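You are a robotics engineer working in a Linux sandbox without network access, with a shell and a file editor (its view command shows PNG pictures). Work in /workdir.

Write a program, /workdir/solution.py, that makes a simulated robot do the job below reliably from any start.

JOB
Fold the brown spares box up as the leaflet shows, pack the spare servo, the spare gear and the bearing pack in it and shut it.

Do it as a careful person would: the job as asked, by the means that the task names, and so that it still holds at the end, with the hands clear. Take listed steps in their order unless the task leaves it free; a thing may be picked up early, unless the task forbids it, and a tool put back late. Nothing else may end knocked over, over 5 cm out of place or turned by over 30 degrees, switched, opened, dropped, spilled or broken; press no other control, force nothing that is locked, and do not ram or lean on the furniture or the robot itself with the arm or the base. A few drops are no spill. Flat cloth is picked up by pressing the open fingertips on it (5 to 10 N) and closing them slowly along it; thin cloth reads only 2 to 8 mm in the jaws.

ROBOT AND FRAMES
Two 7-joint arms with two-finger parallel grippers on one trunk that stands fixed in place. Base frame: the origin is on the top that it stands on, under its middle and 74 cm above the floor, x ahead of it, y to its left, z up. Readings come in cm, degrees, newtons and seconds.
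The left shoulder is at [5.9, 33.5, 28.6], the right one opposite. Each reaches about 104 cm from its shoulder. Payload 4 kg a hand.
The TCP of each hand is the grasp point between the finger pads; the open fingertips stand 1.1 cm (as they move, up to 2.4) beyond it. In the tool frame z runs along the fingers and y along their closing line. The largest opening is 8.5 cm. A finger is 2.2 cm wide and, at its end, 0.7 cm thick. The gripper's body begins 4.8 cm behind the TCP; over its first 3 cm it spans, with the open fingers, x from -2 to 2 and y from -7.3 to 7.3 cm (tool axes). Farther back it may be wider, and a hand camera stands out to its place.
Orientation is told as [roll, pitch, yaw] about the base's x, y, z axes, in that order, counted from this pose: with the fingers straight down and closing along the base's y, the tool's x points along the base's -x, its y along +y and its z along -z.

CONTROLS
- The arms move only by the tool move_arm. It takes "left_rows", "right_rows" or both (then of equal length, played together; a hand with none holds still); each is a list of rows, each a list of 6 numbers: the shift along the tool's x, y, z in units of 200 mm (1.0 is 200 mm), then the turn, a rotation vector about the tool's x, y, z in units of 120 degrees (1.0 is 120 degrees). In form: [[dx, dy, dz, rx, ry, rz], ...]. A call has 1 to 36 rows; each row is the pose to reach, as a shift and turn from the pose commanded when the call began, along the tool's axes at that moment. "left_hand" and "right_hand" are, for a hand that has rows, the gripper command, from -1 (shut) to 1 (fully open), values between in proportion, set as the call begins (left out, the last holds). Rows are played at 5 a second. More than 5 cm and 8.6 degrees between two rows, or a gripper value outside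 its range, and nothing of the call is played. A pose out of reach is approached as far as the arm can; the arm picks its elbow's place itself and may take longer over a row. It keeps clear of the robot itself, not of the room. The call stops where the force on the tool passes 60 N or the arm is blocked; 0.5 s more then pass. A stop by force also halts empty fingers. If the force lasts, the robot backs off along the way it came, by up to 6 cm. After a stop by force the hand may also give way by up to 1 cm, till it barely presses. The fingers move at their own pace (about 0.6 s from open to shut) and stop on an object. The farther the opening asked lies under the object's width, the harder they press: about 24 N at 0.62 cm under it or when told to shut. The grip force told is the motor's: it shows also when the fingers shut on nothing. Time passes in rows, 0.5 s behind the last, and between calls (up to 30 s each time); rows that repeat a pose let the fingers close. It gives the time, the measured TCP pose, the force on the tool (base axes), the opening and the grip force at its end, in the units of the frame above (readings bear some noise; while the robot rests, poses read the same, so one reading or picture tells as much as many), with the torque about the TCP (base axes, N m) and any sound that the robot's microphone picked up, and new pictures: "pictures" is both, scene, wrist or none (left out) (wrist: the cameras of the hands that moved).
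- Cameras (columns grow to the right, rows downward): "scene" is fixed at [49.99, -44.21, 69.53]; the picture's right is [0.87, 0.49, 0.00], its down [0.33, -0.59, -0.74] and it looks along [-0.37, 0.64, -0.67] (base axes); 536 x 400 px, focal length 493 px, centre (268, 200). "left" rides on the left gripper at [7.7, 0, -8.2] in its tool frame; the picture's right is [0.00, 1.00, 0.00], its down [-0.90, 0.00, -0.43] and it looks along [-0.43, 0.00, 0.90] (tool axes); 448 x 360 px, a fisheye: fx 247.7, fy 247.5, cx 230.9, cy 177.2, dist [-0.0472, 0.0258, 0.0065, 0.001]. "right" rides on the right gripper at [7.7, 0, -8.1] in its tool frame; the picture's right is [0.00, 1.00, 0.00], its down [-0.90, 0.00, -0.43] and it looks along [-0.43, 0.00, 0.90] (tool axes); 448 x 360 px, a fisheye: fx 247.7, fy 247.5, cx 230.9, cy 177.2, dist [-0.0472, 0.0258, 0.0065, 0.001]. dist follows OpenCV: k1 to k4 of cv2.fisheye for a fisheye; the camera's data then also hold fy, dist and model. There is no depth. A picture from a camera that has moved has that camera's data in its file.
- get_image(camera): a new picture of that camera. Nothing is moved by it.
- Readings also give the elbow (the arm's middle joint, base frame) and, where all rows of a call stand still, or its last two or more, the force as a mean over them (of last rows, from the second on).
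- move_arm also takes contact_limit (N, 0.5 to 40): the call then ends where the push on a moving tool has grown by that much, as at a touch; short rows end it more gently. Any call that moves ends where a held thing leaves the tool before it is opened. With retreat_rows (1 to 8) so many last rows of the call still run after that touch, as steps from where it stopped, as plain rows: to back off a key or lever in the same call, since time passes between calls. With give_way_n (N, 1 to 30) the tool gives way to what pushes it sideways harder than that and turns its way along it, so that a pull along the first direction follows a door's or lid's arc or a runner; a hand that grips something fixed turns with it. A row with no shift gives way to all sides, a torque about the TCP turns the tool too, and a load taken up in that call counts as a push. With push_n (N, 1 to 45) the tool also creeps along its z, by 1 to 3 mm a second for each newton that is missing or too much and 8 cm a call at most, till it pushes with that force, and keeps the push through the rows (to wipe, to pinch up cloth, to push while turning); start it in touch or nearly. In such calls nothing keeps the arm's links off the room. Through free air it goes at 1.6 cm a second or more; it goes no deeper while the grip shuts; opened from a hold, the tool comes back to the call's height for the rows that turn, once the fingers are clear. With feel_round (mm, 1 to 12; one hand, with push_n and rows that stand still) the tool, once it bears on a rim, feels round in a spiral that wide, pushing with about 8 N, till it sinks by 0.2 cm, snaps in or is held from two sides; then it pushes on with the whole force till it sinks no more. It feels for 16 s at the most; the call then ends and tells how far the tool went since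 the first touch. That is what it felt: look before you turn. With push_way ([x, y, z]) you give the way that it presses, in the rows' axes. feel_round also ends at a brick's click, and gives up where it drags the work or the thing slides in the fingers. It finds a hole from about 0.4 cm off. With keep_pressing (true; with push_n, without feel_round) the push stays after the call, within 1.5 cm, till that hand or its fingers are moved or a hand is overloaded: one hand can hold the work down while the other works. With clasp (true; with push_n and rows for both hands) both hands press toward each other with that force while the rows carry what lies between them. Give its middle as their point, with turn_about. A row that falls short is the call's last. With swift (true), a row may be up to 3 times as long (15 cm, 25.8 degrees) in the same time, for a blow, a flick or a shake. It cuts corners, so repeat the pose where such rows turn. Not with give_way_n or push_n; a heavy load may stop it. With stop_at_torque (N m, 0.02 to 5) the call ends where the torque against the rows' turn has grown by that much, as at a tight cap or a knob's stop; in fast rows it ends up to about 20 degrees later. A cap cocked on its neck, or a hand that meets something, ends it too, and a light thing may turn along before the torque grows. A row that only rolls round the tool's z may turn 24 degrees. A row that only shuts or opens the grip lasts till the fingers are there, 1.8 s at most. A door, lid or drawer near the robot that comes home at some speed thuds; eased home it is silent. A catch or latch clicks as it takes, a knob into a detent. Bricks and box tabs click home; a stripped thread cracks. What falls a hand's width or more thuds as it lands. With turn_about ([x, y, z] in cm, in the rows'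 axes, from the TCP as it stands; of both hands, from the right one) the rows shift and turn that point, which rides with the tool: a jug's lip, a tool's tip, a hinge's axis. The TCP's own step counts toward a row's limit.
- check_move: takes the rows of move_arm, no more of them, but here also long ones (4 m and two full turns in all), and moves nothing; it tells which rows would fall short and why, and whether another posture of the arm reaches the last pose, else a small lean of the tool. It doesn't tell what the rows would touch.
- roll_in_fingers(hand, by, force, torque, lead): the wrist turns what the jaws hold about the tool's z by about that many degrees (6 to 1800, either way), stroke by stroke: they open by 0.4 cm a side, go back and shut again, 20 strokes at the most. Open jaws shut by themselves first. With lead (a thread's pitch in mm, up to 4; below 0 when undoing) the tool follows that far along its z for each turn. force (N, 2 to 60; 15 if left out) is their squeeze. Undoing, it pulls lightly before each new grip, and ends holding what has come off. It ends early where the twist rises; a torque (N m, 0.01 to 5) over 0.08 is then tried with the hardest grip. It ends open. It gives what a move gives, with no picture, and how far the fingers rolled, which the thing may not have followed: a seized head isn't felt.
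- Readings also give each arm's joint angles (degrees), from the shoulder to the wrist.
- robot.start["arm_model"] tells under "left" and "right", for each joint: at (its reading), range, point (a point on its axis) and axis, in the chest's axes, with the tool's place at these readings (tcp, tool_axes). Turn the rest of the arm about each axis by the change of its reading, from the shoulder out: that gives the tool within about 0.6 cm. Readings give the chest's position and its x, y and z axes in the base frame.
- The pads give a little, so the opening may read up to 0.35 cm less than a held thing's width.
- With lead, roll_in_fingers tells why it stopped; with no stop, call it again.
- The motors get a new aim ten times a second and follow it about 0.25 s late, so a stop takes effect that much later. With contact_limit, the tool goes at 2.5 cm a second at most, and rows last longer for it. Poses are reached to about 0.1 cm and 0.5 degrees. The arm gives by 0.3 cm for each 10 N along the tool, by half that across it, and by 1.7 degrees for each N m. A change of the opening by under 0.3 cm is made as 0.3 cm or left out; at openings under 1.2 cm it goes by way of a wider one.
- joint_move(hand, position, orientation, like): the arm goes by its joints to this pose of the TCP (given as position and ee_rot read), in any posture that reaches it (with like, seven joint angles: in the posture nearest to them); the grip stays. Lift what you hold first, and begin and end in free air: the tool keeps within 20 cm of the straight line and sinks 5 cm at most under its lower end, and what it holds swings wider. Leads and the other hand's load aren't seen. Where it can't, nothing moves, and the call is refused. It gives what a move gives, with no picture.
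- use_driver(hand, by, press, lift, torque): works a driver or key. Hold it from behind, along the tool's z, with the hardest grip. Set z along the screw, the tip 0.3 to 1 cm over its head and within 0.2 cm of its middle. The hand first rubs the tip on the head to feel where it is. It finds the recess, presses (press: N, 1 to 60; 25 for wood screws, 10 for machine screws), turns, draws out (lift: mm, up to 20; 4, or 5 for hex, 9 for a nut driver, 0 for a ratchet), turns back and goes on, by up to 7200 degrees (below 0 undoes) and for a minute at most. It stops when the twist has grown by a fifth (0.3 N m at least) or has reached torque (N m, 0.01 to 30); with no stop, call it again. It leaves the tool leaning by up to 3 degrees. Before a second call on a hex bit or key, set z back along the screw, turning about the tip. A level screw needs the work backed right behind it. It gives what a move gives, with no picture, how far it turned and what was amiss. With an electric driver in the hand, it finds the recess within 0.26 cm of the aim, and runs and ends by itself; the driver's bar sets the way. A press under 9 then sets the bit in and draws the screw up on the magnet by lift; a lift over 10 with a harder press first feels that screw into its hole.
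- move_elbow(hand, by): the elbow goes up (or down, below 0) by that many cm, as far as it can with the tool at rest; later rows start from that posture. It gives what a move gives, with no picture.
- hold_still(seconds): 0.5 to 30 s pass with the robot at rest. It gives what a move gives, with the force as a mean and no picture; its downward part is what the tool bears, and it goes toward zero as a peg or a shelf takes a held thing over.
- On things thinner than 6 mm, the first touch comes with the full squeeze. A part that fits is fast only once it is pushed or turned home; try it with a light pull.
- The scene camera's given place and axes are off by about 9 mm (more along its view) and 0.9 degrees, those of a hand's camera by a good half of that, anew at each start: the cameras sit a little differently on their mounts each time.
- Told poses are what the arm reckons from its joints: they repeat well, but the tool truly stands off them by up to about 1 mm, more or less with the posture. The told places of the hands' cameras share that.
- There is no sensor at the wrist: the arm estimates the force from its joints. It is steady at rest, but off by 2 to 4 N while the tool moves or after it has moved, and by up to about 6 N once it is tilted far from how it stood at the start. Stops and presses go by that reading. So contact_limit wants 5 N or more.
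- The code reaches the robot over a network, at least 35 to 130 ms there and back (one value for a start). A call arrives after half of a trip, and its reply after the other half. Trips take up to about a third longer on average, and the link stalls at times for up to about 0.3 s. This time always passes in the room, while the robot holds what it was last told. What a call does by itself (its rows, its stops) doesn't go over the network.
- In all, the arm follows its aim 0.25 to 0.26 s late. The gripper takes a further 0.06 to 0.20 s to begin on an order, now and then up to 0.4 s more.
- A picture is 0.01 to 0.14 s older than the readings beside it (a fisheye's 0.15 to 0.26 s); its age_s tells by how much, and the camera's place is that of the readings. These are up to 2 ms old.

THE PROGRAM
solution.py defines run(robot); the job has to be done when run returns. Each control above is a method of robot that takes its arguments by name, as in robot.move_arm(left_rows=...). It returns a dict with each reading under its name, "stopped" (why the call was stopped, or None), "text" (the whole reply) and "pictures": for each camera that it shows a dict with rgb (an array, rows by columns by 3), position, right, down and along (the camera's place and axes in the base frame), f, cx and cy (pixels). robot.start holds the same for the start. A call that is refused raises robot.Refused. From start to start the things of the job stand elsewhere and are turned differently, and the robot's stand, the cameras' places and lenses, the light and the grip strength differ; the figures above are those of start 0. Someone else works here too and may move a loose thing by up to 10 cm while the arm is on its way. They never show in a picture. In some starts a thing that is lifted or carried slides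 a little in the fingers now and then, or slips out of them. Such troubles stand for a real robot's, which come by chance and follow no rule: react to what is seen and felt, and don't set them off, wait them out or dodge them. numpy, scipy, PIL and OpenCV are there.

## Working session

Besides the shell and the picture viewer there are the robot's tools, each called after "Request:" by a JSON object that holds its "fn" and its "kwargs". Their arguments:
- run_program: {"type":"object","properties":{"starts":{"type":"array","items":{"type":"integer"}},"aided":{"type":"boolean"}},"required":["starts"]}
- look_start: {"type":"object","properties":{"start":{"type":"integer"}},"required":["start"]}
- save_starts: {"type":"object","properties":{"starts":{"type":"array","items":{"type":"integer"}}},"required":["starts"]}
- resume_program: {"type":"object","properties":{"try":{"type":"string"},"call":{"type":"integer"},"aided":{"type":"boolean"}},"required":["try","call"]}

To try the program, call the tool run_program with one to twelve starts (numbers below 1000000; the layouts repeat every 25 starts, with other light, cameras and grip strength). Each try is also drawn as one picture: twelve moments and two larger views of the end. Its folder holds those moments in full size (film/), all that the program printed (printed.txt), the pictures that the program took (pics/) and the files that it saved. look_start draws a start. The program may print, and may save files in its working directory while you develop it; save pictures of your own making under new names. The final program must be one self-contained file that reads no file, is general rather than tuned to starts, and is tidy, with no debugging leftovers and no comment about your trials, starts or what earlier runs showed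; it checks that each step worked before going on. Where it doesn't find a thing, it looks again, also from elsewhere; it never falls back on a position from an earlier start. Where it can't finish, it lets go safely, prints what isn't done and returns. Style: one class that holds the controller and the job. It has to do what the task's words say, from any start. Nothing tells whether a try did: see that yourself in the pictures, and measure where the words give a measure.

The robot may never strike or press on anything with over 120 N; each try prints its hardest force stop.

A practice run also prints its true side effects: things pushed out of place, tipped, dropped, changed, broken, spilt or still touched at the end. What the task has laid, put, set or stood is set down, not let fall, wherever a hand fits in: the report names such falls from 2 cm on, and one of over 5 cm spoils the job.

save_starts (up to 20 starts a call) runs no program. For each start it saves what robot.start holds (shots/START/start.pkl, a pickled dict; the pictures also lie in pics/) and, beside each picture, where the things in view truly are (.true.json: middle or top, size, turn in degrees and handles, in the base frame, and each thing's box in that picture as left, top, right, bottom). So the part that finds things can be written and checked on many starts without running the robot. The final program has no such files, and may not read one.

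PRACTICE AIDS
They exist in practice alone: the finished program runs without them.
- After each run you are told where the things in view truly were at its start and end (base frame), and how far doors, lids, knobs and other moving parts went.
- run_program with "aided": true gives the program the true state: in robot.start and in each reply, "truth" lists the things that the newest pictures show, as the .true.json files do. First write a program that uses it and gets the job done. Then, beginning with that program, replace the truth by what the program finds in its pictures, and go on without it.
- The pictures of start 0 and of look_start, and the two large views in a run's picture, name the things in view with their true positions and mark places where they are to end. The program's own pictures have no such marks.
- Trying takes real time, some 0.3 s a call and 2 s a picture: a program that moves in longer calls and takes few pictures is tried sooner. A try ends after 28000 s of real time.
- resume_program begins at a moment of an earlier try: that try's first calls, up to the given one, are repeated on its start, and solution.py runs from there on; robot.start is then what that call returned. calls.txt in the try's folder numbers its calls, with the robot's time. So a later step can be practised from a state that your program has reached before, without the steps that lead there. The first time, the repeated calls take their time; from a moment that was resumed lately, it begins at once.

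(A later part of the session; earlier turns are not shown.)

View /workdir/runs/105_start216/film.png

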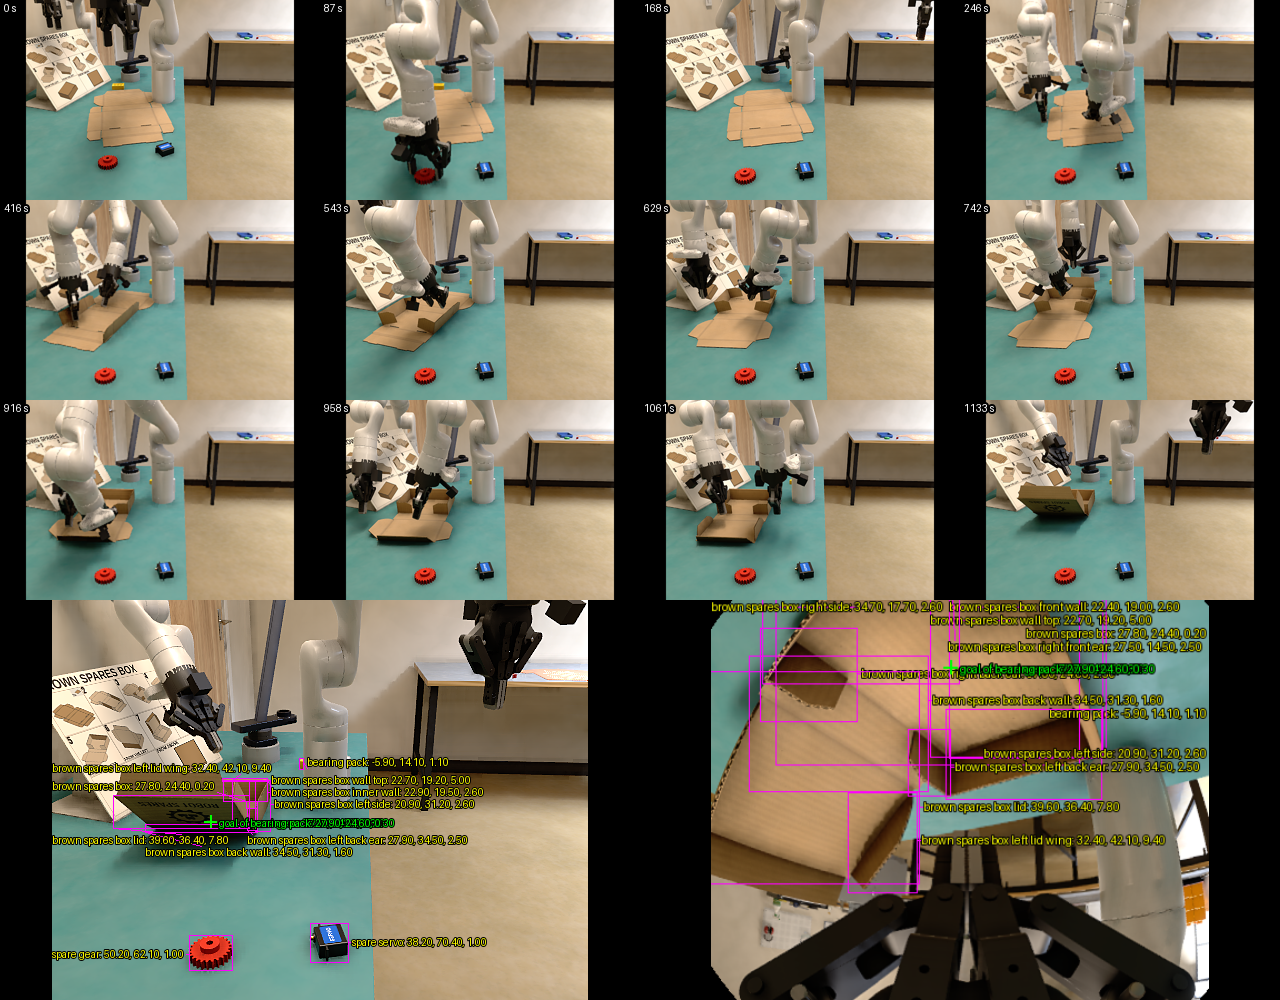

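```bash
cd /workdir && sed -n 672,690p runs/105_start216/calls.txt | cut -c1-420; cat src/c_ctrl.py
```

```text
672 1116.5 s move_arm
673 1117.6 s hold_still
674 1117.7 s get_image
675 1117.7 s get_image
676 1117.8 s get_image
677 1123.9 s move_arm
678 1127.6 s move_arm
679 1129.7 s move_elbow
680 1131.2 s move_arm
681 1132.5 s move_arm


class Unfinished(Exception):
    """A step that could not be done."""


class BoxPacker:
    """The controller of both arms, what is known of the table, and the job."""

    def __init__(self, robot):
        self.robot = robot
        self.reading = robot.start
        self.position, self.turn = {}, {}       # the poses last commanded
        for hand in HANDS:
            self.resync(hand)
        self.clicked = False                    # whether a click has been heard
        self.loads = dict.fromkeys(HANDS)       # the item that each hand carries
        self.gains, self.mounts = {}, {camera: np.zeros(6) for camera in CAMERAS}
        self.table = self.room = None           # the top's corners; the distances to what is fixed
        self.pose = np.zeros(3)                 # the box's x, y and yaw
        self.angles = {}                        # its creases
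        self.items, self.packed = {}, []        # name -> x, y, yaw; the names of those in the box
        self.steps = {name: make_step(name) for stage in STAGES for name in stage}
        self.grasps = {name: grasp_stroke(name) for name in ITEMS}
        self.done = []                          # the steps that are done
        self.plan = []                          # the steps to come, each with the box's pose for it
        self.random = np.random.default_rng(0)

    # ---------------------------------------------------------------------------- moving a hand
    def measured(self, hand):
        turn = Rotation.from_euler("xyz", self.reading[hand + "_ee_rot"], degrees=True).as_matrix()
        return np.array(self.reading[hand + "_position"], float), turn @ TOOL_DOWN

    def resync(self, hand):
        self.position[hand], self.turn[hand] = self.measured(hand)

    def opening(self, hand):
        return float(self.reading[hand + "_opening"])

    def force(self, hand):
        return np.array(self.reading[hand + "_wrist_force"], float)

    def wait(self, seconds):
        self.reading = self.robot.hold_still(seconds=seconds)

    def play(self, hand, poses, opening=None, **options):
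        """Run the hand through poses.  Returns why it stopped early, or None."""
        poses = list(poses)
        poses[:1] = self.line((self.position[hand], self.turn[hand]), poses[0], 4.8)
        if opening is not None:
            options[hand + "_hand"] = float(np.clip(opening / 4.25 - 1.0, -1.0, 1.0))
        while poses:
            batch, start, turn = poses[:36], self.position[hand], self.turn[hand]
            places, turns = (np.array(part) for part in zip(*batch))
            twists = Rotation.from_matrix(turn.T @ turns).as_rotvec(degrees=True)
            rows = np.hstack([(places - start) @ turn / 20.0, twists / 120.0])
            self.reading = self.robot.move_arm(**{hand + "_rows": rows.tolist()}, **options)
            stopped = self.reading["stopped"]
            self.clicked |= "click" in self.reading["text"]
            short = "out of reach" in self.reading["text"] and len(self.line(self.measured(hand), batch[-1], 0.5)) > 1
            if stopped or short:
                self.resync(hand)
                return stopped or "out of reach"
            self.position[hand], self.turn[hand] = batch[-1]
            poses = poses[36:]
        return None

    @staticmethod
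    def line(start, end, step=4.0):
        """Poses along a straight line between two poses, without the first."""
        twist = Rotation.from_matrix(start[1].T @ end[1]).as_rotvec()
        count = int(max(1, np.ceil(np.linalg.norm(end[0] - start[0]) / step),
                        np.ceil(np.degrees(np.linalg.norm(twist)) / 7.5)))
        return [(start[0] + (end[0] - start[0]) * t, start[1] @ Rotation.from_rotvec(twist * t).as_matrix())
                for t in np.arange(1, count + 1) / count]

    def follow(self, hand, places, turns=None, step=4.0, **options):
        """Move through places in straight lines."""
        poses = [(self.position[hand], self.turn[hand])]
        turns = np.broadcast_to(self.turn[hand] if turns is None else turns, (len(places), 3, 3))
        for place, turn in zip(places, turns):
            poses += self.line(poses[-1], (np.asarray(place, float), turn), step)
        return self.play(hand, poses[1:], **options)

    def shift(self, hand, by, **options):
        return self.follow(hand, [self.position[hand] + by], **options)

    def grip(self, hand, opening):
        self.play(hand, [(self.position[hand], self.turn[hand])] * 4, opening=opening)

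    def touch(self, hand, by, limit=5.0, step=0.15):
        """Move until something is felt.  Returns whether it was."""
        return bool(self.shift(hand, np.asarray(by, float), step=step, contact_limit=limit))

    def push(self, hand, force, way, shifts, **options):
        """Push one way with a force while going through shifts, one for each row.  Returns why it stopped, or None."""
        poses = [(self.position[hand] + shift, self.turn[hand]) for shift in shifts]
        stopped = self.play(hand, poses, push_n=force, push_way=(self.turn[hand].T @ way).tolist(), **options)
        self.resync(hand)
        return stopped

    def take_hold(self, hand, place, way, force):
        """Come down on the card and keep pressing while the other hand works.

        Returns how far the box has slid with the arm's give, or None if the hand has no hold.
        """
        if self.follow(hand, [place - 0.8 * way]) or not self.touch(hand, 1.8 * way):
            return None
        touched = self.position[hand]
        for share in (1.0, 0.6):
            if not self.push(hand, share * force, way, np.zeros((8, 3)), keep_pressing=True):
                return (self.position[hand] - touched) * [1, 1, 0]
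        return None

    def let_go(self, hand, way=Z, rise=6.0):
        """End a press and draw back."""
        for _ in range(3):
            if not self.shift(hand, 2.0 * way, step=0.5):
                break
        self.resync(hand)
        self.shift(hand, rise * way)

    # ------------------------------------------------------------------------------- clearances
    def room_distance(self, points):
        cells = np.clip((points - GROUND[0, 0] + 0.5).astype(int), 0, np.array(self.room.shape) - 1)
        return self.room[cells[..., 0], cells[..., 1], cells[..., 2]]

    def room_gap(self, balls):
        """How far an arm's balls keep from what is fixed; the fingers may touch the table."""
        centres, radii = balls
        gap = self.room_distance(centres)
        gap[..., FINGER_BALLS:] = np.minimum(gap, centres[..., 2] + 1.0)[..., FINGER_BALLS:]
        return (gap - radii).min(-1)

    def loose_gap(self, balls, besides=None):
        """How far balls keep from the box and the items."""
        centres, radii = balls
        gap = card_distance(to_local(self.pose, centres), self.angles)
        for x, y, _ in (pose for name, pose in self.items.items() if name != besides):
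            beside = np.maximum(np.linalg.norm(centres[..., :2] - [x, y], axis=-1) - 0.9 * ITEM_RADIUS, 0.0)
            gap = np.minimum(gap, np.hypot(beside, np.maximum(centres[..., 2] - 2.4, 0.0)))
        return (gap - radii).min(-1)

    def standing_balls(self, hand):
        return arm_balls(hand, *self.measured(hand), self.opening(hand), np.array(self.reading[hand + "_elbow"]))

    def arm_gap(self, hand, position, turn, opening):
        """How far an arm would keep from the other one as that stands."""
        return arms_gap(arm_balls(hand, position, turn, opening), self.standing_balls(OTHER[hand]))

    def free_gap(self, hand, position, turn, opening):
        """How far an arm in free air, with the item that it holds, keeps from everything."""
        centres, radii = arm_balls(hand, position, turn, opening)
        load = self.loads[hand]
        if load:
            rim = heading(np.arange(0.0, 360.0, 45.0)) * (ITEM_RADIUS - 1.0) + 1.2 * Z
            centres = np.concatenate([centres, position[..., None, :] + rim @ np.swapaxes(turn, -1, -2)], -2)
            radii = np.append(radii, [1.4] * len(rim))
        balls = (centres, radii)
        return np.min([self.room_gap(balls), self.loose_gap(balls, load), (centres[..., 2] - radii).min(-1) - 0.5,
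                       arms_gap(balls, self.standing_balls(OTHER[hand]))], 0)

    def route(self, hand, start, goal, opening):
        """Joint sets from start to goal that keep clear of everything, or None."""
        def clear_part(a, b):
            """The joint sets on the way from a to b, up to the first that comes too close."""
            joints = joint_line(a, b)
            places, turns = arm_pose(hand, joints)
            near = np.linalg.norm(places[:, None] - ends, axis=-1) + np.abs(joints[:, None] - [start, goal]).max(-1) / 8
            wanted = np.minimum(3.0, (end_gaps - 0.4 + 0.15 * near).min(-1))
            wrist = dot(places - WRIST * turns[..., 2] - SHOULDER[hand], heading(joints[:, 0]))
            clear = (self.free_gap(hand, places, turns, opening) >= wanted) & (wrist > np.minimum(near.min(-1), 12.0))
            return joints[:len(joints) if clear.all() else np.argmin(clear)]

        def joined(a, b):
            part = clear_part(a, b)
            return len(part) and np.allclose(part[-1], b)

        def nearest(tree, joints):
            return tree[np.argmin(np.abs([way[-1] for way in tree] - joints) @ JOINT_LEVER)]

        ends, end_turns = arm_pose(hand, np.array([start, goal]))
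        end_gaps = self.free_gap(hand, ends, end_turns, opening)
        trees, stops = ([[start]], [[goal]]), [start, goal]
        for attempt in range(2500):
            if attempt == 0 and joined(start, goal):
                break
            side = attempt % 2
            if attempt < 8 or self.random.random() < 0.4:
                offset = self.random.normal(0, min(attempt // 8, 8), 3) + (5.0 + 6.0 * (attempt // 2 % 4)) * Z
                target = arm_joints(hand, ends[side] + offset, end_turns[side])
            else:
                low, high = np.sort([start, goal], 0) + np.outer([-1, 1], [30, 60, 60, 30, 40, 30])
                target = self.random.uniform(low, high)
            way = nearest(trees[side], target)
            part = clear_part(way[-1], np.clip(target, JOINT_LOW + 3, JOINT_HIGH - 3))
            if len(part) > 2:
                trees[side].append([*way, part[-2]])
                halves = [nearest(tree, part[-2]) for tree in trees]
                if joined(halves[0][-1], halves[1][-1]):
                    stops = halves[0] + halves[1][::-1]
                    break
        else:
            return None
        joints = [start]
        while len(stops) > 1:
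            stops = stops[next((n for n in range(len(stops) - 1, 1, -1) if joined(stops[0], stops[n])), 1):]
            joints += list(joint_line(joints[-1], stops[0])[1:])
        return np.array(joints)

    def raise_elbow(self, hand):
        """Bring an elbow that has drifted aside back upright, where all planning has it."""
        upright = elbow_place(hand, arm_joints(hand, *self.measured(hand)))
        if np.linalg.norm(upright - self.reading[hand + "_elbow"]) > 3.0:
            self.reading = self.robot.move_elbow(hand=hand, by=15.0)

    @staticmethod
    def posture(hand, position, turn):
        """The seven joint angles that planning expects at a pose."""
        return np.insert(arm_joints(hand, position, turn) * JOINT_SIGN[hand], 2, 0.0)

    def is_wound(self, hand):
        """Whether an arm has got into quite another posture than planning expects."""
        return np.abs(self.posture(hand, *self.measured(hand)) - self.reading[hand + "_joint angles"]).max() > 110.0

    def perch(self, hand):
        """A place high over the table, as seen from the shoulder in line with the hand."""
        offset = (self.position[hand] - SHOULDER[hand]) * [1, 1, 0]
        return SHOULDER[hand] * [1, 1, 0] + np.clip(np.linalg.norm(offset), 32.0, 40.0) * unit(offset) + 44.0 * Z

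    def settle_posture(self, hand, twist=0.0):
        """Go by the joints to the perch, into the posture that planning expects."""
        position = self.perch(hand)
        turn = tool_turn(azimuth_of(position - SHOULDER[hand]) + twist)
        orientation = Rotation.from_matrix(turn @ TOOL_DOWN.T).as_euler("xyz", degrees=True)
        try:
            self.reading = self.robot.joint_move(
                hand=hand, position=position.tolist(), orientation=orientation.tolist(),
                like=self.posture(hand, position, turn).tolist())
        except self.robot.Refused:
            return
        self.resync(hand)

    def travel(self, hand, position, turn, opening=None):
        """Go through free air to a pose."""
        width = self.opening(hand) if opening is None else max(opening, self.opening(hand))
        goal = arm_joints(hand, position, turn)
        for _ in range(3):
            if self.is_wound(hand):
                self.shift(hand, max(25.0 - self.position[hand][2], 0.0) * Z)
                self.settle_posture(hand)
            joints = self.route(hand, arm_joints(hand, self.position[hand], self.turn[hand]), goal, width)
            if joints is None:
                raise Unfinished(f"the {hand} arm finds no clear way")
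            poses = [(self.position[hand], self.turn[hand])]
            dense = list(zip(*arm_pose(hand, joints))) + [(position, turn)]
            for here, ahead in zip(dense, dense[1:] + [None]):
                if ahead is None or len(self.line(poses[-1], ahead, 4.5)) > 1:
                    poses += self.line(poses[-1], here, 4.5)
            stopped = self.play(hand, poses[1:], opening=opening)
            if stopped and stopped != "out of reach" and "other arm" not in stopped:
                break
            for arm in (hand, OTHER[hand]):
                self.raise_elbow(arm)
            if not stopped:
                self.resync(hand)
                self.follow(hand, [position], turn)
                return
        raise Unfinished(f"the {hand} arm was stopped on its way ({stopped})")

    def stand_off(self, hand, wanted=None):
        """Take an arm up, away from the box and from the balls that the other arm wants to fill."""
        side = np.sign(SHOULDER[hand][1])
        azimuths, reaches = (grid.ravel() for grid in np.meshgrid(side * np.arange(-40.0, 121.0, 20.0), [32.0, 42.0]))
        places = SHOULDER[hand] * [1, 1, 0] + reaches[:, None] * heading(azimuths) + 30 * Z
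        turns = tool_turn(azimuths)
        away = np.linalg.norm(places[:, :2] - self.pose[:2], axis=-1)
        cost = 5.0 * shortfall(self.free_gap(hand, places, turns, 8.5), 4.0, 1.0)
        cost += 0.08 * np.abs(azimuths) - np.minimum(away, 50.0)
        if wanted is not None:
            gaps = arms_gap(arm_balls(hand, places[:, None], turns[:, None], 8.5), wanted)
            cost += 5.0 * np.maximum(8.0 - gaps.min(-1), 0.0)
        self.travel(hand, places[np.argmin(cost)], turns[np.argmin(cost)])

    def park(self, hand, wanted=None):
        """Get an arm out of the way; where the other one hems it in, that goes first."""
        try:
            self.stand_off(hand, wanted)
        except Unfinished:
            self.stand_off(OTHER[hand])
            self.stand_off(hand, wanted)

    def make_room(self, hand, places, turns, gap=5.0):
        """Park the other arm if it stands within a gap of these poses."""
        wanted = arm_balls(hand, places, turns, 8.5)
        if arms_gap(wanted, self.standing_balls(OTHER[hand])).min() < gap:
            self.park(OTHER[hand], wanted)

    def go(self, hand, position, turn, opening=None):
        """Travel to a pose, and get the other arm out of the way if need be."""
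        self.make_room(hand, position[None], turn[None], 2.5)
        try:
            self.travel(hand, position, turn, opening)
        except Unfinished:
            self.make_room(hand, position[None], turn[None], np.inf)
            self.travel(hand, position, turn, opening)
```

```bash
cd /workdir && cat src/a_geom.py
```

```text
"""Fold the spares box, pack the servo, the gear and the bearing pack in it, and shut it.

Lengths are in cm, angles in degrees, forces in newtons.  The box frame has its origin under the
middle of the box's floor, x toward the right side wall, y toward the lid and z up.
"""
from types import SimpleNamespace

import cv2
import numpy as np
from scipy.ndimage import map_coordinates
from scipy.optimize import least_squares
from scipy.spatial.distance import cdist
from scipy.spatial.transform import Rotation

HANDS = ("left", "right")
CAMERAS = (*HANDS, "scene")
OTHER = {"left": "right", "right": "left"}
X, Y, Z = np.eye(3)

# ------------------------------------------------------------------------------------ the robot
TOOL_DOWN = np.diag([-1.0, 1.0, -1.0])
SHOULDER = {"left": np.array([6.0, 33.0, 28.58]), "right": np.array([6.0, -33.0, 28.58])}
UPPER_ARM, FOREARM, WRIST = 42.08, 31.43, 30.95
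# The arm is planned with its elbow upright, which leaves six joints.
JOINT_LOW = np.array([-150.0, -40.0, 8.0, -130.0, 10.0, -165.0])
JOINT_HIGH = np.array([150.0, 120.0, 143.0, 130.0, 114.0, 165.0])
JOINT_LEVER = np.array([0.8, 0.9, 0.7, 0.4, 0.5, 0.25])    # about how far a degree of each moves the hand
JOINT_SIGN = {"left": np.array([-1, 1, 1, 1, 1, 1]), "right": np.array([1, 1, 1, -1, 1, -1])}
TIP = 2.38                                  # shut fingertips, beyond the TCP
LENS = 7.7                                  # how far the hand camera stands out along the tool's x
# The fixed parts of the robot, as capsules: one end, the other end, radius.
POSTS = [((6, 33, 0), (6, 33, 29), 5.2), ((6, -33, 0), (6, -33, 29), 5.2), ((0, 0, 0), (0, 0, 3), 5.3),
         ((-7, 0, 9.5), (5.5, 0, 9.5), 3.0), ((0, 0, 10), (-13, 0, 80), 2.0)]
FINGER_BALLS = 4                            # how many of an arm's balls are its fingers
HAND_MARGIN = (5.0, 2.5)                    # what the two arms should keep apart, and must

# How far a camera may sit off its told place and axes.
MOUNT_ERROR = {"scene": [0.7, 0.7, 1.2, 0.7, 0.7, 0.7], "left": [0.35] * 6, "right": [0.35] * 6}
EASEL_SLOPE = 0.57                          # how far the leaflet leans back for each cm of height
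TABLE_COLOUR = np.array([83.0, 128.0, 117.0])
# The level of the table top, in cells of 1 cm.
GROUND = np.stack(np.meshgrid(np.arange(-70.0, 110.0), np.arange(-110.0, 110.0), [0.0], indexing="ij"), -1)[:, :, 0]

# ------------------------------------------------------------------------------------ the items
# patch: length, width and heights of the coloured part; grips: azimuth of the jaws -> width between
# them; slot: its place on the box's floor.
ITEMS = {"spare servo": SimpleNamespace(patch=(3.6, 2.2, [2.0]), grips={90: 3.7}, slot=(-4.7, -1.5)),
         "spare gear": SimpleNamespace(patch=(5.0, 5.0, [0.0, 1.2]), grips=dict.fromkeys(range(0, 180, 30), 5.0),
                                       slot=(0.0, 3.2)),
         "bearing pack": SimpleNamespace(patch=(5.6, 4.0, [0.0, 2.1]), grips={90: 4.0, 0: 5.6}, slot=(4.7, -1.5))}
SERVO_OUTLINE = [(2.0, -1.85), (2.7, 0.8), (2.7, 1.05), (2.0, 1.85)]      # its right half, with the mounting tab
ITEM_RADIUS, ITEM_HEIGHT = 3.4, 2.0
JAW_ROOM = 2.5                              # how much wider than an item the jaws come down on it

# -------------------------------------------------------------------------------------- the box
CARD = 0.3
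BRACE = np.array([0.0, 0.31, -0.951])       # the way to press on the front wall's top


def _mirrored(outline):
    return outline + [(-x, y) for x, y in outline[::-1]]


def _panels():
    """The flat blank: name -> (parent, a point of the crease, outward direction, outline)."""
    panels = {
        "floor": (None, None, None, _mirrored([(9.65, -7.65), (9.65, 7.65)])),
        "front wall": ("floor", (0, -7.65), -Y, _mirrored([(9.8, -12.46), (9.8, -7.65)])),
        "wall top": ("front wall", (0, -12.46), -Y, _mirrored([(9.8, -13.09), (9.8, -12.46)])),
        "inner wall": ("wall top", (0, -13.09), -Y, _mirrored([(9.1, -17.7), (9.45, -13.09)])),
        "back wall": ("floor", (0, 7.65), Y, _mirrored([(9.8, 7.65), (9.8, 12.47)])),
        "lid": ("back wall", (0, 12.47), Y, _mirrored([(9.35, 12.47), (9.35, 26.79)])),
        "lid flap": ("lid", (0, 26.79), Y, _mirrored([(8.8, 26.79), (7.65, 30.7)])),
    }
    for side, s in (("right", 1), ("left", -1)):
        for name, parent, crease, outward, outline in (
                ("side", "floor", (9.65, 0), s * X, [(9.65, -7.33), (14.45, -7.33), (14.45, 7.33), (9.65, 7.33)]),
                ("front ear", side + " side", (12, -7.33), -Y,
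                 [(10, -13.3), (13.3, -13.3), (14.3, -11.4), (14.3, -7.33), (10, -7.33)]),
                ("back ear", side + " side", (12, 7.33), Y,
                 [(10, 7.33), (14.3, 7.33), (14.3, 10.8), (13.4, 12.85), (10, 12.85)]),
                ("lid wing", "lid", (9.2, 20), s * X,
                 [(9.2, 13.0), (10.8, 13.4), (12.1, 14.4), (12.95, 15.7), (13.25, 17.3), (13.25, 24.5), (9.2, 26.0)])):
            panels[f"{side} {name}"] = (parent, (s * crease[0], crease[1]), outward,
                                        [(s * x, y) for x, y in outline[::s]])
    return panels


PANELS = _panels()

# The steps of the folding, each named after its crease; those of one stage go in any order.
STAGES = [["right side", "left side"], ["right front ear", "left front ear", "right back ear", "left back ear"],
          ["inner wall"], ["front wall"], ["wall top"], ["right lid wing", "left lid wing", "lid flap"],
          ["back wall"], ["lid"]]
# The angles to which the card springs back after each step.
OUTCOME = {**{name: {name: 85.0} for name in STAGES[0]}, **{name: {name: 93.0} for name in STAGES[1]},
           "inner wall": {"inner wall": 68.0}, "front wall": {"front wall": 50.0, "inner wall": 35.0},
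           "wall top": dict.fromkeys(["front wall", "wall top", "inner wall", *STAGES[0], *STAGES[1][:2]], 90.0),
           "right lid wing": {"right lid wing": 93.0}, "left lid wing": {"left lid wing": 93.0},
           "lid flap": {"lid flap": 46.0}, "back wall": {"back wall": 39.0, "lid": 0.0},
           "lid": dict.fromkeys(["back wall", "lid", "lid flap", *STAGES[1][2:]], 90.0)}
# Those of an inner wall that has been rolled over, but whose tabs have not caught.
UNLATCHED = {"front wall": 52.0, "wall top": 39.0, "inner wall": 72.0}
# A step has worked if these creases stay at these angles or more.
ENOUGH = {**{name: {name: 74.0} for name in STAGES[0]}, **{name: {name: 82.0} for name in STAGES[1]},
          "inner wall": {"inner wall": 52.0}, "front wall": {"front wall": 35.0, "inner wall": 10.0},
          "wall top": {"front wall": 78.0, "right side": 70.0, "left side": 70.0},
          "right lid wing": {"right lid wing": 80.0}, "left lid wing": {"left lid wing": 80.0},
          "lid flap": {"lid flap": 28.0}, "back wall": {"back wall": 24.0, "lid": -10.0},
          "lid": {"back wall": 80.0, "lid": 82.0}}
# Where along the blank these steps need the table under it.
SUPPORT = {"inner wall": -15.0, "right lid wing": 25.0, "left lid wing": 25.0, "lid flap": 25.0, "back wall": 22.0}
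FAIR_COST = 8.0                             # a step that costs less is worth doing without moving the box
EDGE_GAP = 1.3                              # how far from a panel's edge the fingers come down
# Panels that are lifted by their edge: where on the crease, their width, and how far they are overbent.
CREASES = {"right side": ((9.65, 0.0), 4.8, 141.0), "left side": ((-9.65, 0.0), 4.8, 141.0),
           "inner wall": ((0.0, -13.09), 4.61, 130.0), "lid flap": ((0.0, 26.79), 3.91, 100.0),
           "right lid wing": ((9.2, 21.0), 4.05, 159.0), "left lid wing": ((-9.2, 21.0), 4.05, 159.0)}


# ------------------------------------------------------------------------------------- geometry
def unit(v):
    v = np.asarray(v, float)
    return v / np.maximum(np.linalg.norm(v, axis=-1, keepdims=True), 1e-12)


def wrap(angle):
    return (angle + 180.0) % 360.0 - 180.0


def heading(azimuth):
    a = np.radians(azimuth)
    return np.stack([np.cos(a), np.sin(a), np.zeros_like(a)], -1)


def azimuth_of(v):
    return np.degrees(np.arctan2(v[..., 1], v[..., 0]))


def dot(a, b):
    return np.einsum("...i,...i", a, b)


def spin(axis, angle):
    """Rotation matrices about unit axes; both arguments broadcast."""
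    vector = np.asarray(axis, float) * np.radians(np.asarray(angle, float))[..., None]
    return Rotation.from_rotvec(vector.reshape(-1, 3)).as_matrix().reshape(vector.shape[:-1] + (3, 3))


def tool_turn(camera, tilt=0.0, lean=0.0):
    """Fingers down, the camera toward one azimuth, the wrist leaning by tilt toward another."""
    return spin(heading(np.asarray(lean) + 90.0), tilt) @ spin(Z, np.asarray(camera) + 180.0) @ TOOL_DOWN


def to_world(pose, points):
    """A thing's own points in the base frame; its pose is (x, y, yaw).  Both arguments broadcast."""
    (x0, y0, yaw), (x, y, z) = (np.moveaxis(np.asarray(v, float), -1, 0) for v in (pose, points))
    cos, sin = np.cos(np.radians(yaw)), np.sin(np.radians(yaw))
    return np.stack(np.broadcast_arrays(x0 + cos * x - sin * y, y0 + sin * x + cos * y, z), -1)


def to_local(pose, points):
    return (np.asarray(points, float) - [pose[0], pose[1], 0.0]) @ spin(Z, pose[2])


def fold(angles):
    """Each panel's (rotation, shift) from the flat blank into the box frame."""
    placed = {}
    for name, (parent, crease, outward, _) in PANELS.items():
        if parent is None:
            placed[name] = (np.eye(3), np.zeros(3))
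            continue
        rot, shift = placed[parent]
        a = np.radians(angles.get(name, 0.0))
        turn = (np.eye(3) + np.sin(a) * (np.outer(Z, outward) - np.outer(outward, Z))
                + (np.cos(a) - 1) * (np.outer(Z, Z) + np.outer(outward, outward)))
        pivot = np.array([*crease, CARD / 2])
        placed[name] = (rot @ turn, rot @ (pivot - turn @ pivot) + shift)
    return placed


def on_panel(angles, name, x, y, z=CARD / 2):
    """Where a point of the flat blank lies in the box frame."""
    rot, shift = fold(angles)[name]
    return rot @ [x, y, z] + shift


def card_distance(points, angles):
    """Distance from box-frame points to the nearest panel that stands off the table."""
    best = np.full(points.shape[:-1], 99.0)
    for name, (rot, shift) in fold(angles).items():
        outline = np.array(PANELS[name][3])
        if (outline @ rot[2, :2] + shift[2]).max() > 1.0:
            low, high = np.append(outline.min(0), 0.0), np.append(outline.max(0), CARD)
            flat = (points - shift) @ rot
            best = np.minimum(best, np.linalg.norm(flat - np.clip(flat, low, high), axis=-1))
    return best


def segment_distance(points, a, b):
    a, b = np.asarray(a, float), np.asarray(b, float)
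    t = np.clip((points - a) @ (b - a) / ((b - a) @ (b - a)), 0.0, 1.0)
    return np.linalg.norm(points - a - t[..., None] * (b - a), axis=-1)


def arm_joints(hand, position, turn):
    """Inverse kinematics; broadcasts over poses."""
    d = position - WRIST * turn[..., 2] - SHOULDER[hand]
    span = np.sqrt(dot(d, d))
    lift = np.arccos(np.clip((UPPER_ARM ** 2 + span ** 2 - FOREARM ** 2) / (2 * UPPER_ARM * span), -1, 1))
    bend = np.arccos(np.clip((span ** 2 - UPPER_ARM ** 2 - FOREARM ** 2) / (2 * UPPER_ARM * FOREARM), -1, 1))
    swing, pitch = np.arctan2(d[..., 1], d[..., 0]), np.arccos(d[..., 2] / span) - lift
    out = heading(np.degrees(swing))
    side = out[..., [1, 0, 2]] * [-1, 1, 0]
    sin, cos = np.sin(pitch + bend)[..., None], np.cos(pitch + bend)[..., None]
    forearm, under = sin * out + cos * Z, cos * out - sin * Z
    x, y, z = np.moveaxis(turn, -1, 0)
    return np.degrees(np.stack([swing, pitch, bend, np.arctan2(dot(side, z), dot(under, z)),
                                np.arccos(np.clip(dot(forearm, z), -1, 1)),
                                np.arctan2(-dot(forearm, y), dot(forearm, x))], -1))


def elbow_place(hand, joints):
    pitch = np.radians(joints[..., 1:2])
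    return SHOULDER[hand] + UPPER_ARM * (heading(joints[..., 0]) * np.sin(pitch) + Z * np.cos(pitch))


def arm_pose(hand, joints):
    """Forward kinematics; broadcasts over joint sets."""
    forearm = spin(Z, joints[..., 0]) @ spin(Y, joints[..., 1] + joints[..., 2])
    turn = forearm @ spin(Z, joints[..., 3]) @ spin(Y, joints[..., 4]) @ spin(Z, joints[..., 5] + 180.0)
    return elbow_place(hand, joints) + FOREARM * forearm[..., 2] + WRIST * turn[..., 2], turn


def joint_room(joints):
    return np.minimum(joints - JOINT_LOW, JOINT_HIGH - joints).min(-1)


def joint_line(a, b):
    """Joint sets from a to b, close enough together to check the way by."""
    return np.linspace(a, b, int(np.abs(b - a) @ JOINT_LEVER / 1.5) + 2)


def tip_length(opening):
    """How far the fingertips stand beyond the TCP."""
    return float(np.interp(opening, [0, 2.1, 4.2, 6.4, 8.5], [TIP, 2.40, 2.21, 1.79, 1.07]))


def hand_balls(position, turn, opening=0.0):
    """The hand as balls, fingers first: centres and radii."""
    half, tip, part = opening / 2, tip_length(opening), opening / 8.5
    pairs = [(half + 0.3, tip - 1.1, 1.1), (half + 0.3, tip - 2.9, 1.15), (half + 1.4, tip - 4.9, 1.5),
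             (3.2 + 3.2 * part, -4.0 - 1.6 * part, 1.5), (5.0 + 1.4 * part, -5.9 - 2.2 * part, 1.6),
             (1.0 + 1.6 * part, -5.2, 1.9), (2.0, -7.6, 2.7)]
    balls = [(0, s * y, z, r) for y, z, r in pairs for s in (1, -1)]
    balls += [(-4, 0, -10, 2.6), (8.3, 0, -9.8, 2.2), (5.3, 0, -11.5, 1.3),
              (6.3, 2.8, -15.2, 2.3), (6.3, -2.8, -15.2, 2.3), (6.3, 0, -15.2, 2.3),
              (0, 0, -12, 4.1), (0, 0, -15.5, 4.1), (0, 0, -19, 4.1), (0, 0, -23, 4.3), (0, 0, -27, 4.7),
              (0, 0, -WRIST, 5.5)]
    balls = np.array(balls, float)
    return position[..., None, :] + balls[:, :3] @ np.swapaxes(turn, -1, -2), balls[:, 3]


def arm_balls(hand, position, turn, opening=0.0, elbow=None):
    """The hand, the forearm and the upper arm as balls."""
    centres, radii = hand_balls(position, turn, opening)
    if elbow is None:
        elbow = elbow_place(hand, arm_joints(hand, position, turn))
    wrist, elbow = centres[..., -1:, :], elbow[..., None, :]
    fore = wrist + np.linspace(0.2, 1, 5)[:, None] * (elbow - wrist)
    upper = elbow + np.linspace(0.16, 0.64, 4)[:, None] * (SHOULDER[hand] - elbow)
    return np.concatenate([centres, fore, upper], -2), np.concatenate([radii, [4.8] * 4, [6.0], [5.2] * 4])


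def post_balls():
    balls = [(np.array(a) + t * (np.array(b) - a), radius) for a, b, radius in POSTS
             for t in np.linspace(0, 1, int(np.linalg.norm(np.array(b) - a) / radius) + 2)]
    return np.array([centre for centre, _ in balls]), np.array([radius for _, radius in balls])


def ball_gap(a, b):
    """The least gap between two sets of balls; leading axes broadcast."""
    square = dot(a[0], a[0])[..., :, None] + dot(b[0], b[0])[..., None, :] - 2 * a[0] @ np.swapaxes(b[0], -1, -2)
    return (np.sqrt(np.abs(square)) - a[1][:, None] - b[1]).min((-1, -2))


def arms_gap(a, b):
    """The gap between the two arms' balls; the controller keeps the thick links farther off than the hands."""
    return ball_gap(*((centres, radii + 1.0 * (radii > 4.5)) for centres, radii in (a, b)))


def leaflet_distance(pose, points):
    """Distance to the leaflet, an easel that faces along its -y."""
    x, y, z = np.moveaxis(to_local(pose, points), -1, 0)
    before = (EASEL_SLOPE * z - y - 9.65) / np.hypot(1.0, EASEL_SLOPE)
    outside = np.stack([np.abs(x) - 21.0, np.maximum(np.maximum(y - 9.65, z - 26.5), before)], -1)
    return np.linalg.norm(np.maximum(outside, 0.0), axis=-1) + np.minimum(outside.max(-1), 0.0)


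def room_distances(leaflet, walls):
    """How far each cell over GROUND is from the leaflet, the walls and the robot's posts.

    The lowest level leaves the posts out, since flat card can lie under them.
    """
    levels = []
    for z in range(80):
        points = GROUND + z * Z
        gaps = [leaflet_distance(leaflet, points), *((points - point) @ inward for point, inward in walls)]
        gaps += [segment_distance(points, a, b) - radius for a, b, radius in POSTS if z]
        levels.append(np.min(gaps, 0).astype(np.float32))
    return np.stack(levels, -1)


def shortfall(value, wanted, least):
    """A cost that grows as a margin falls under what is wanted, and is infinite under the least."""
    return np.where(value < least, np.inf, 6.0 * np.clip((wanted - value) / (wanted - least), 0.0, 1.0) ** 2)
```

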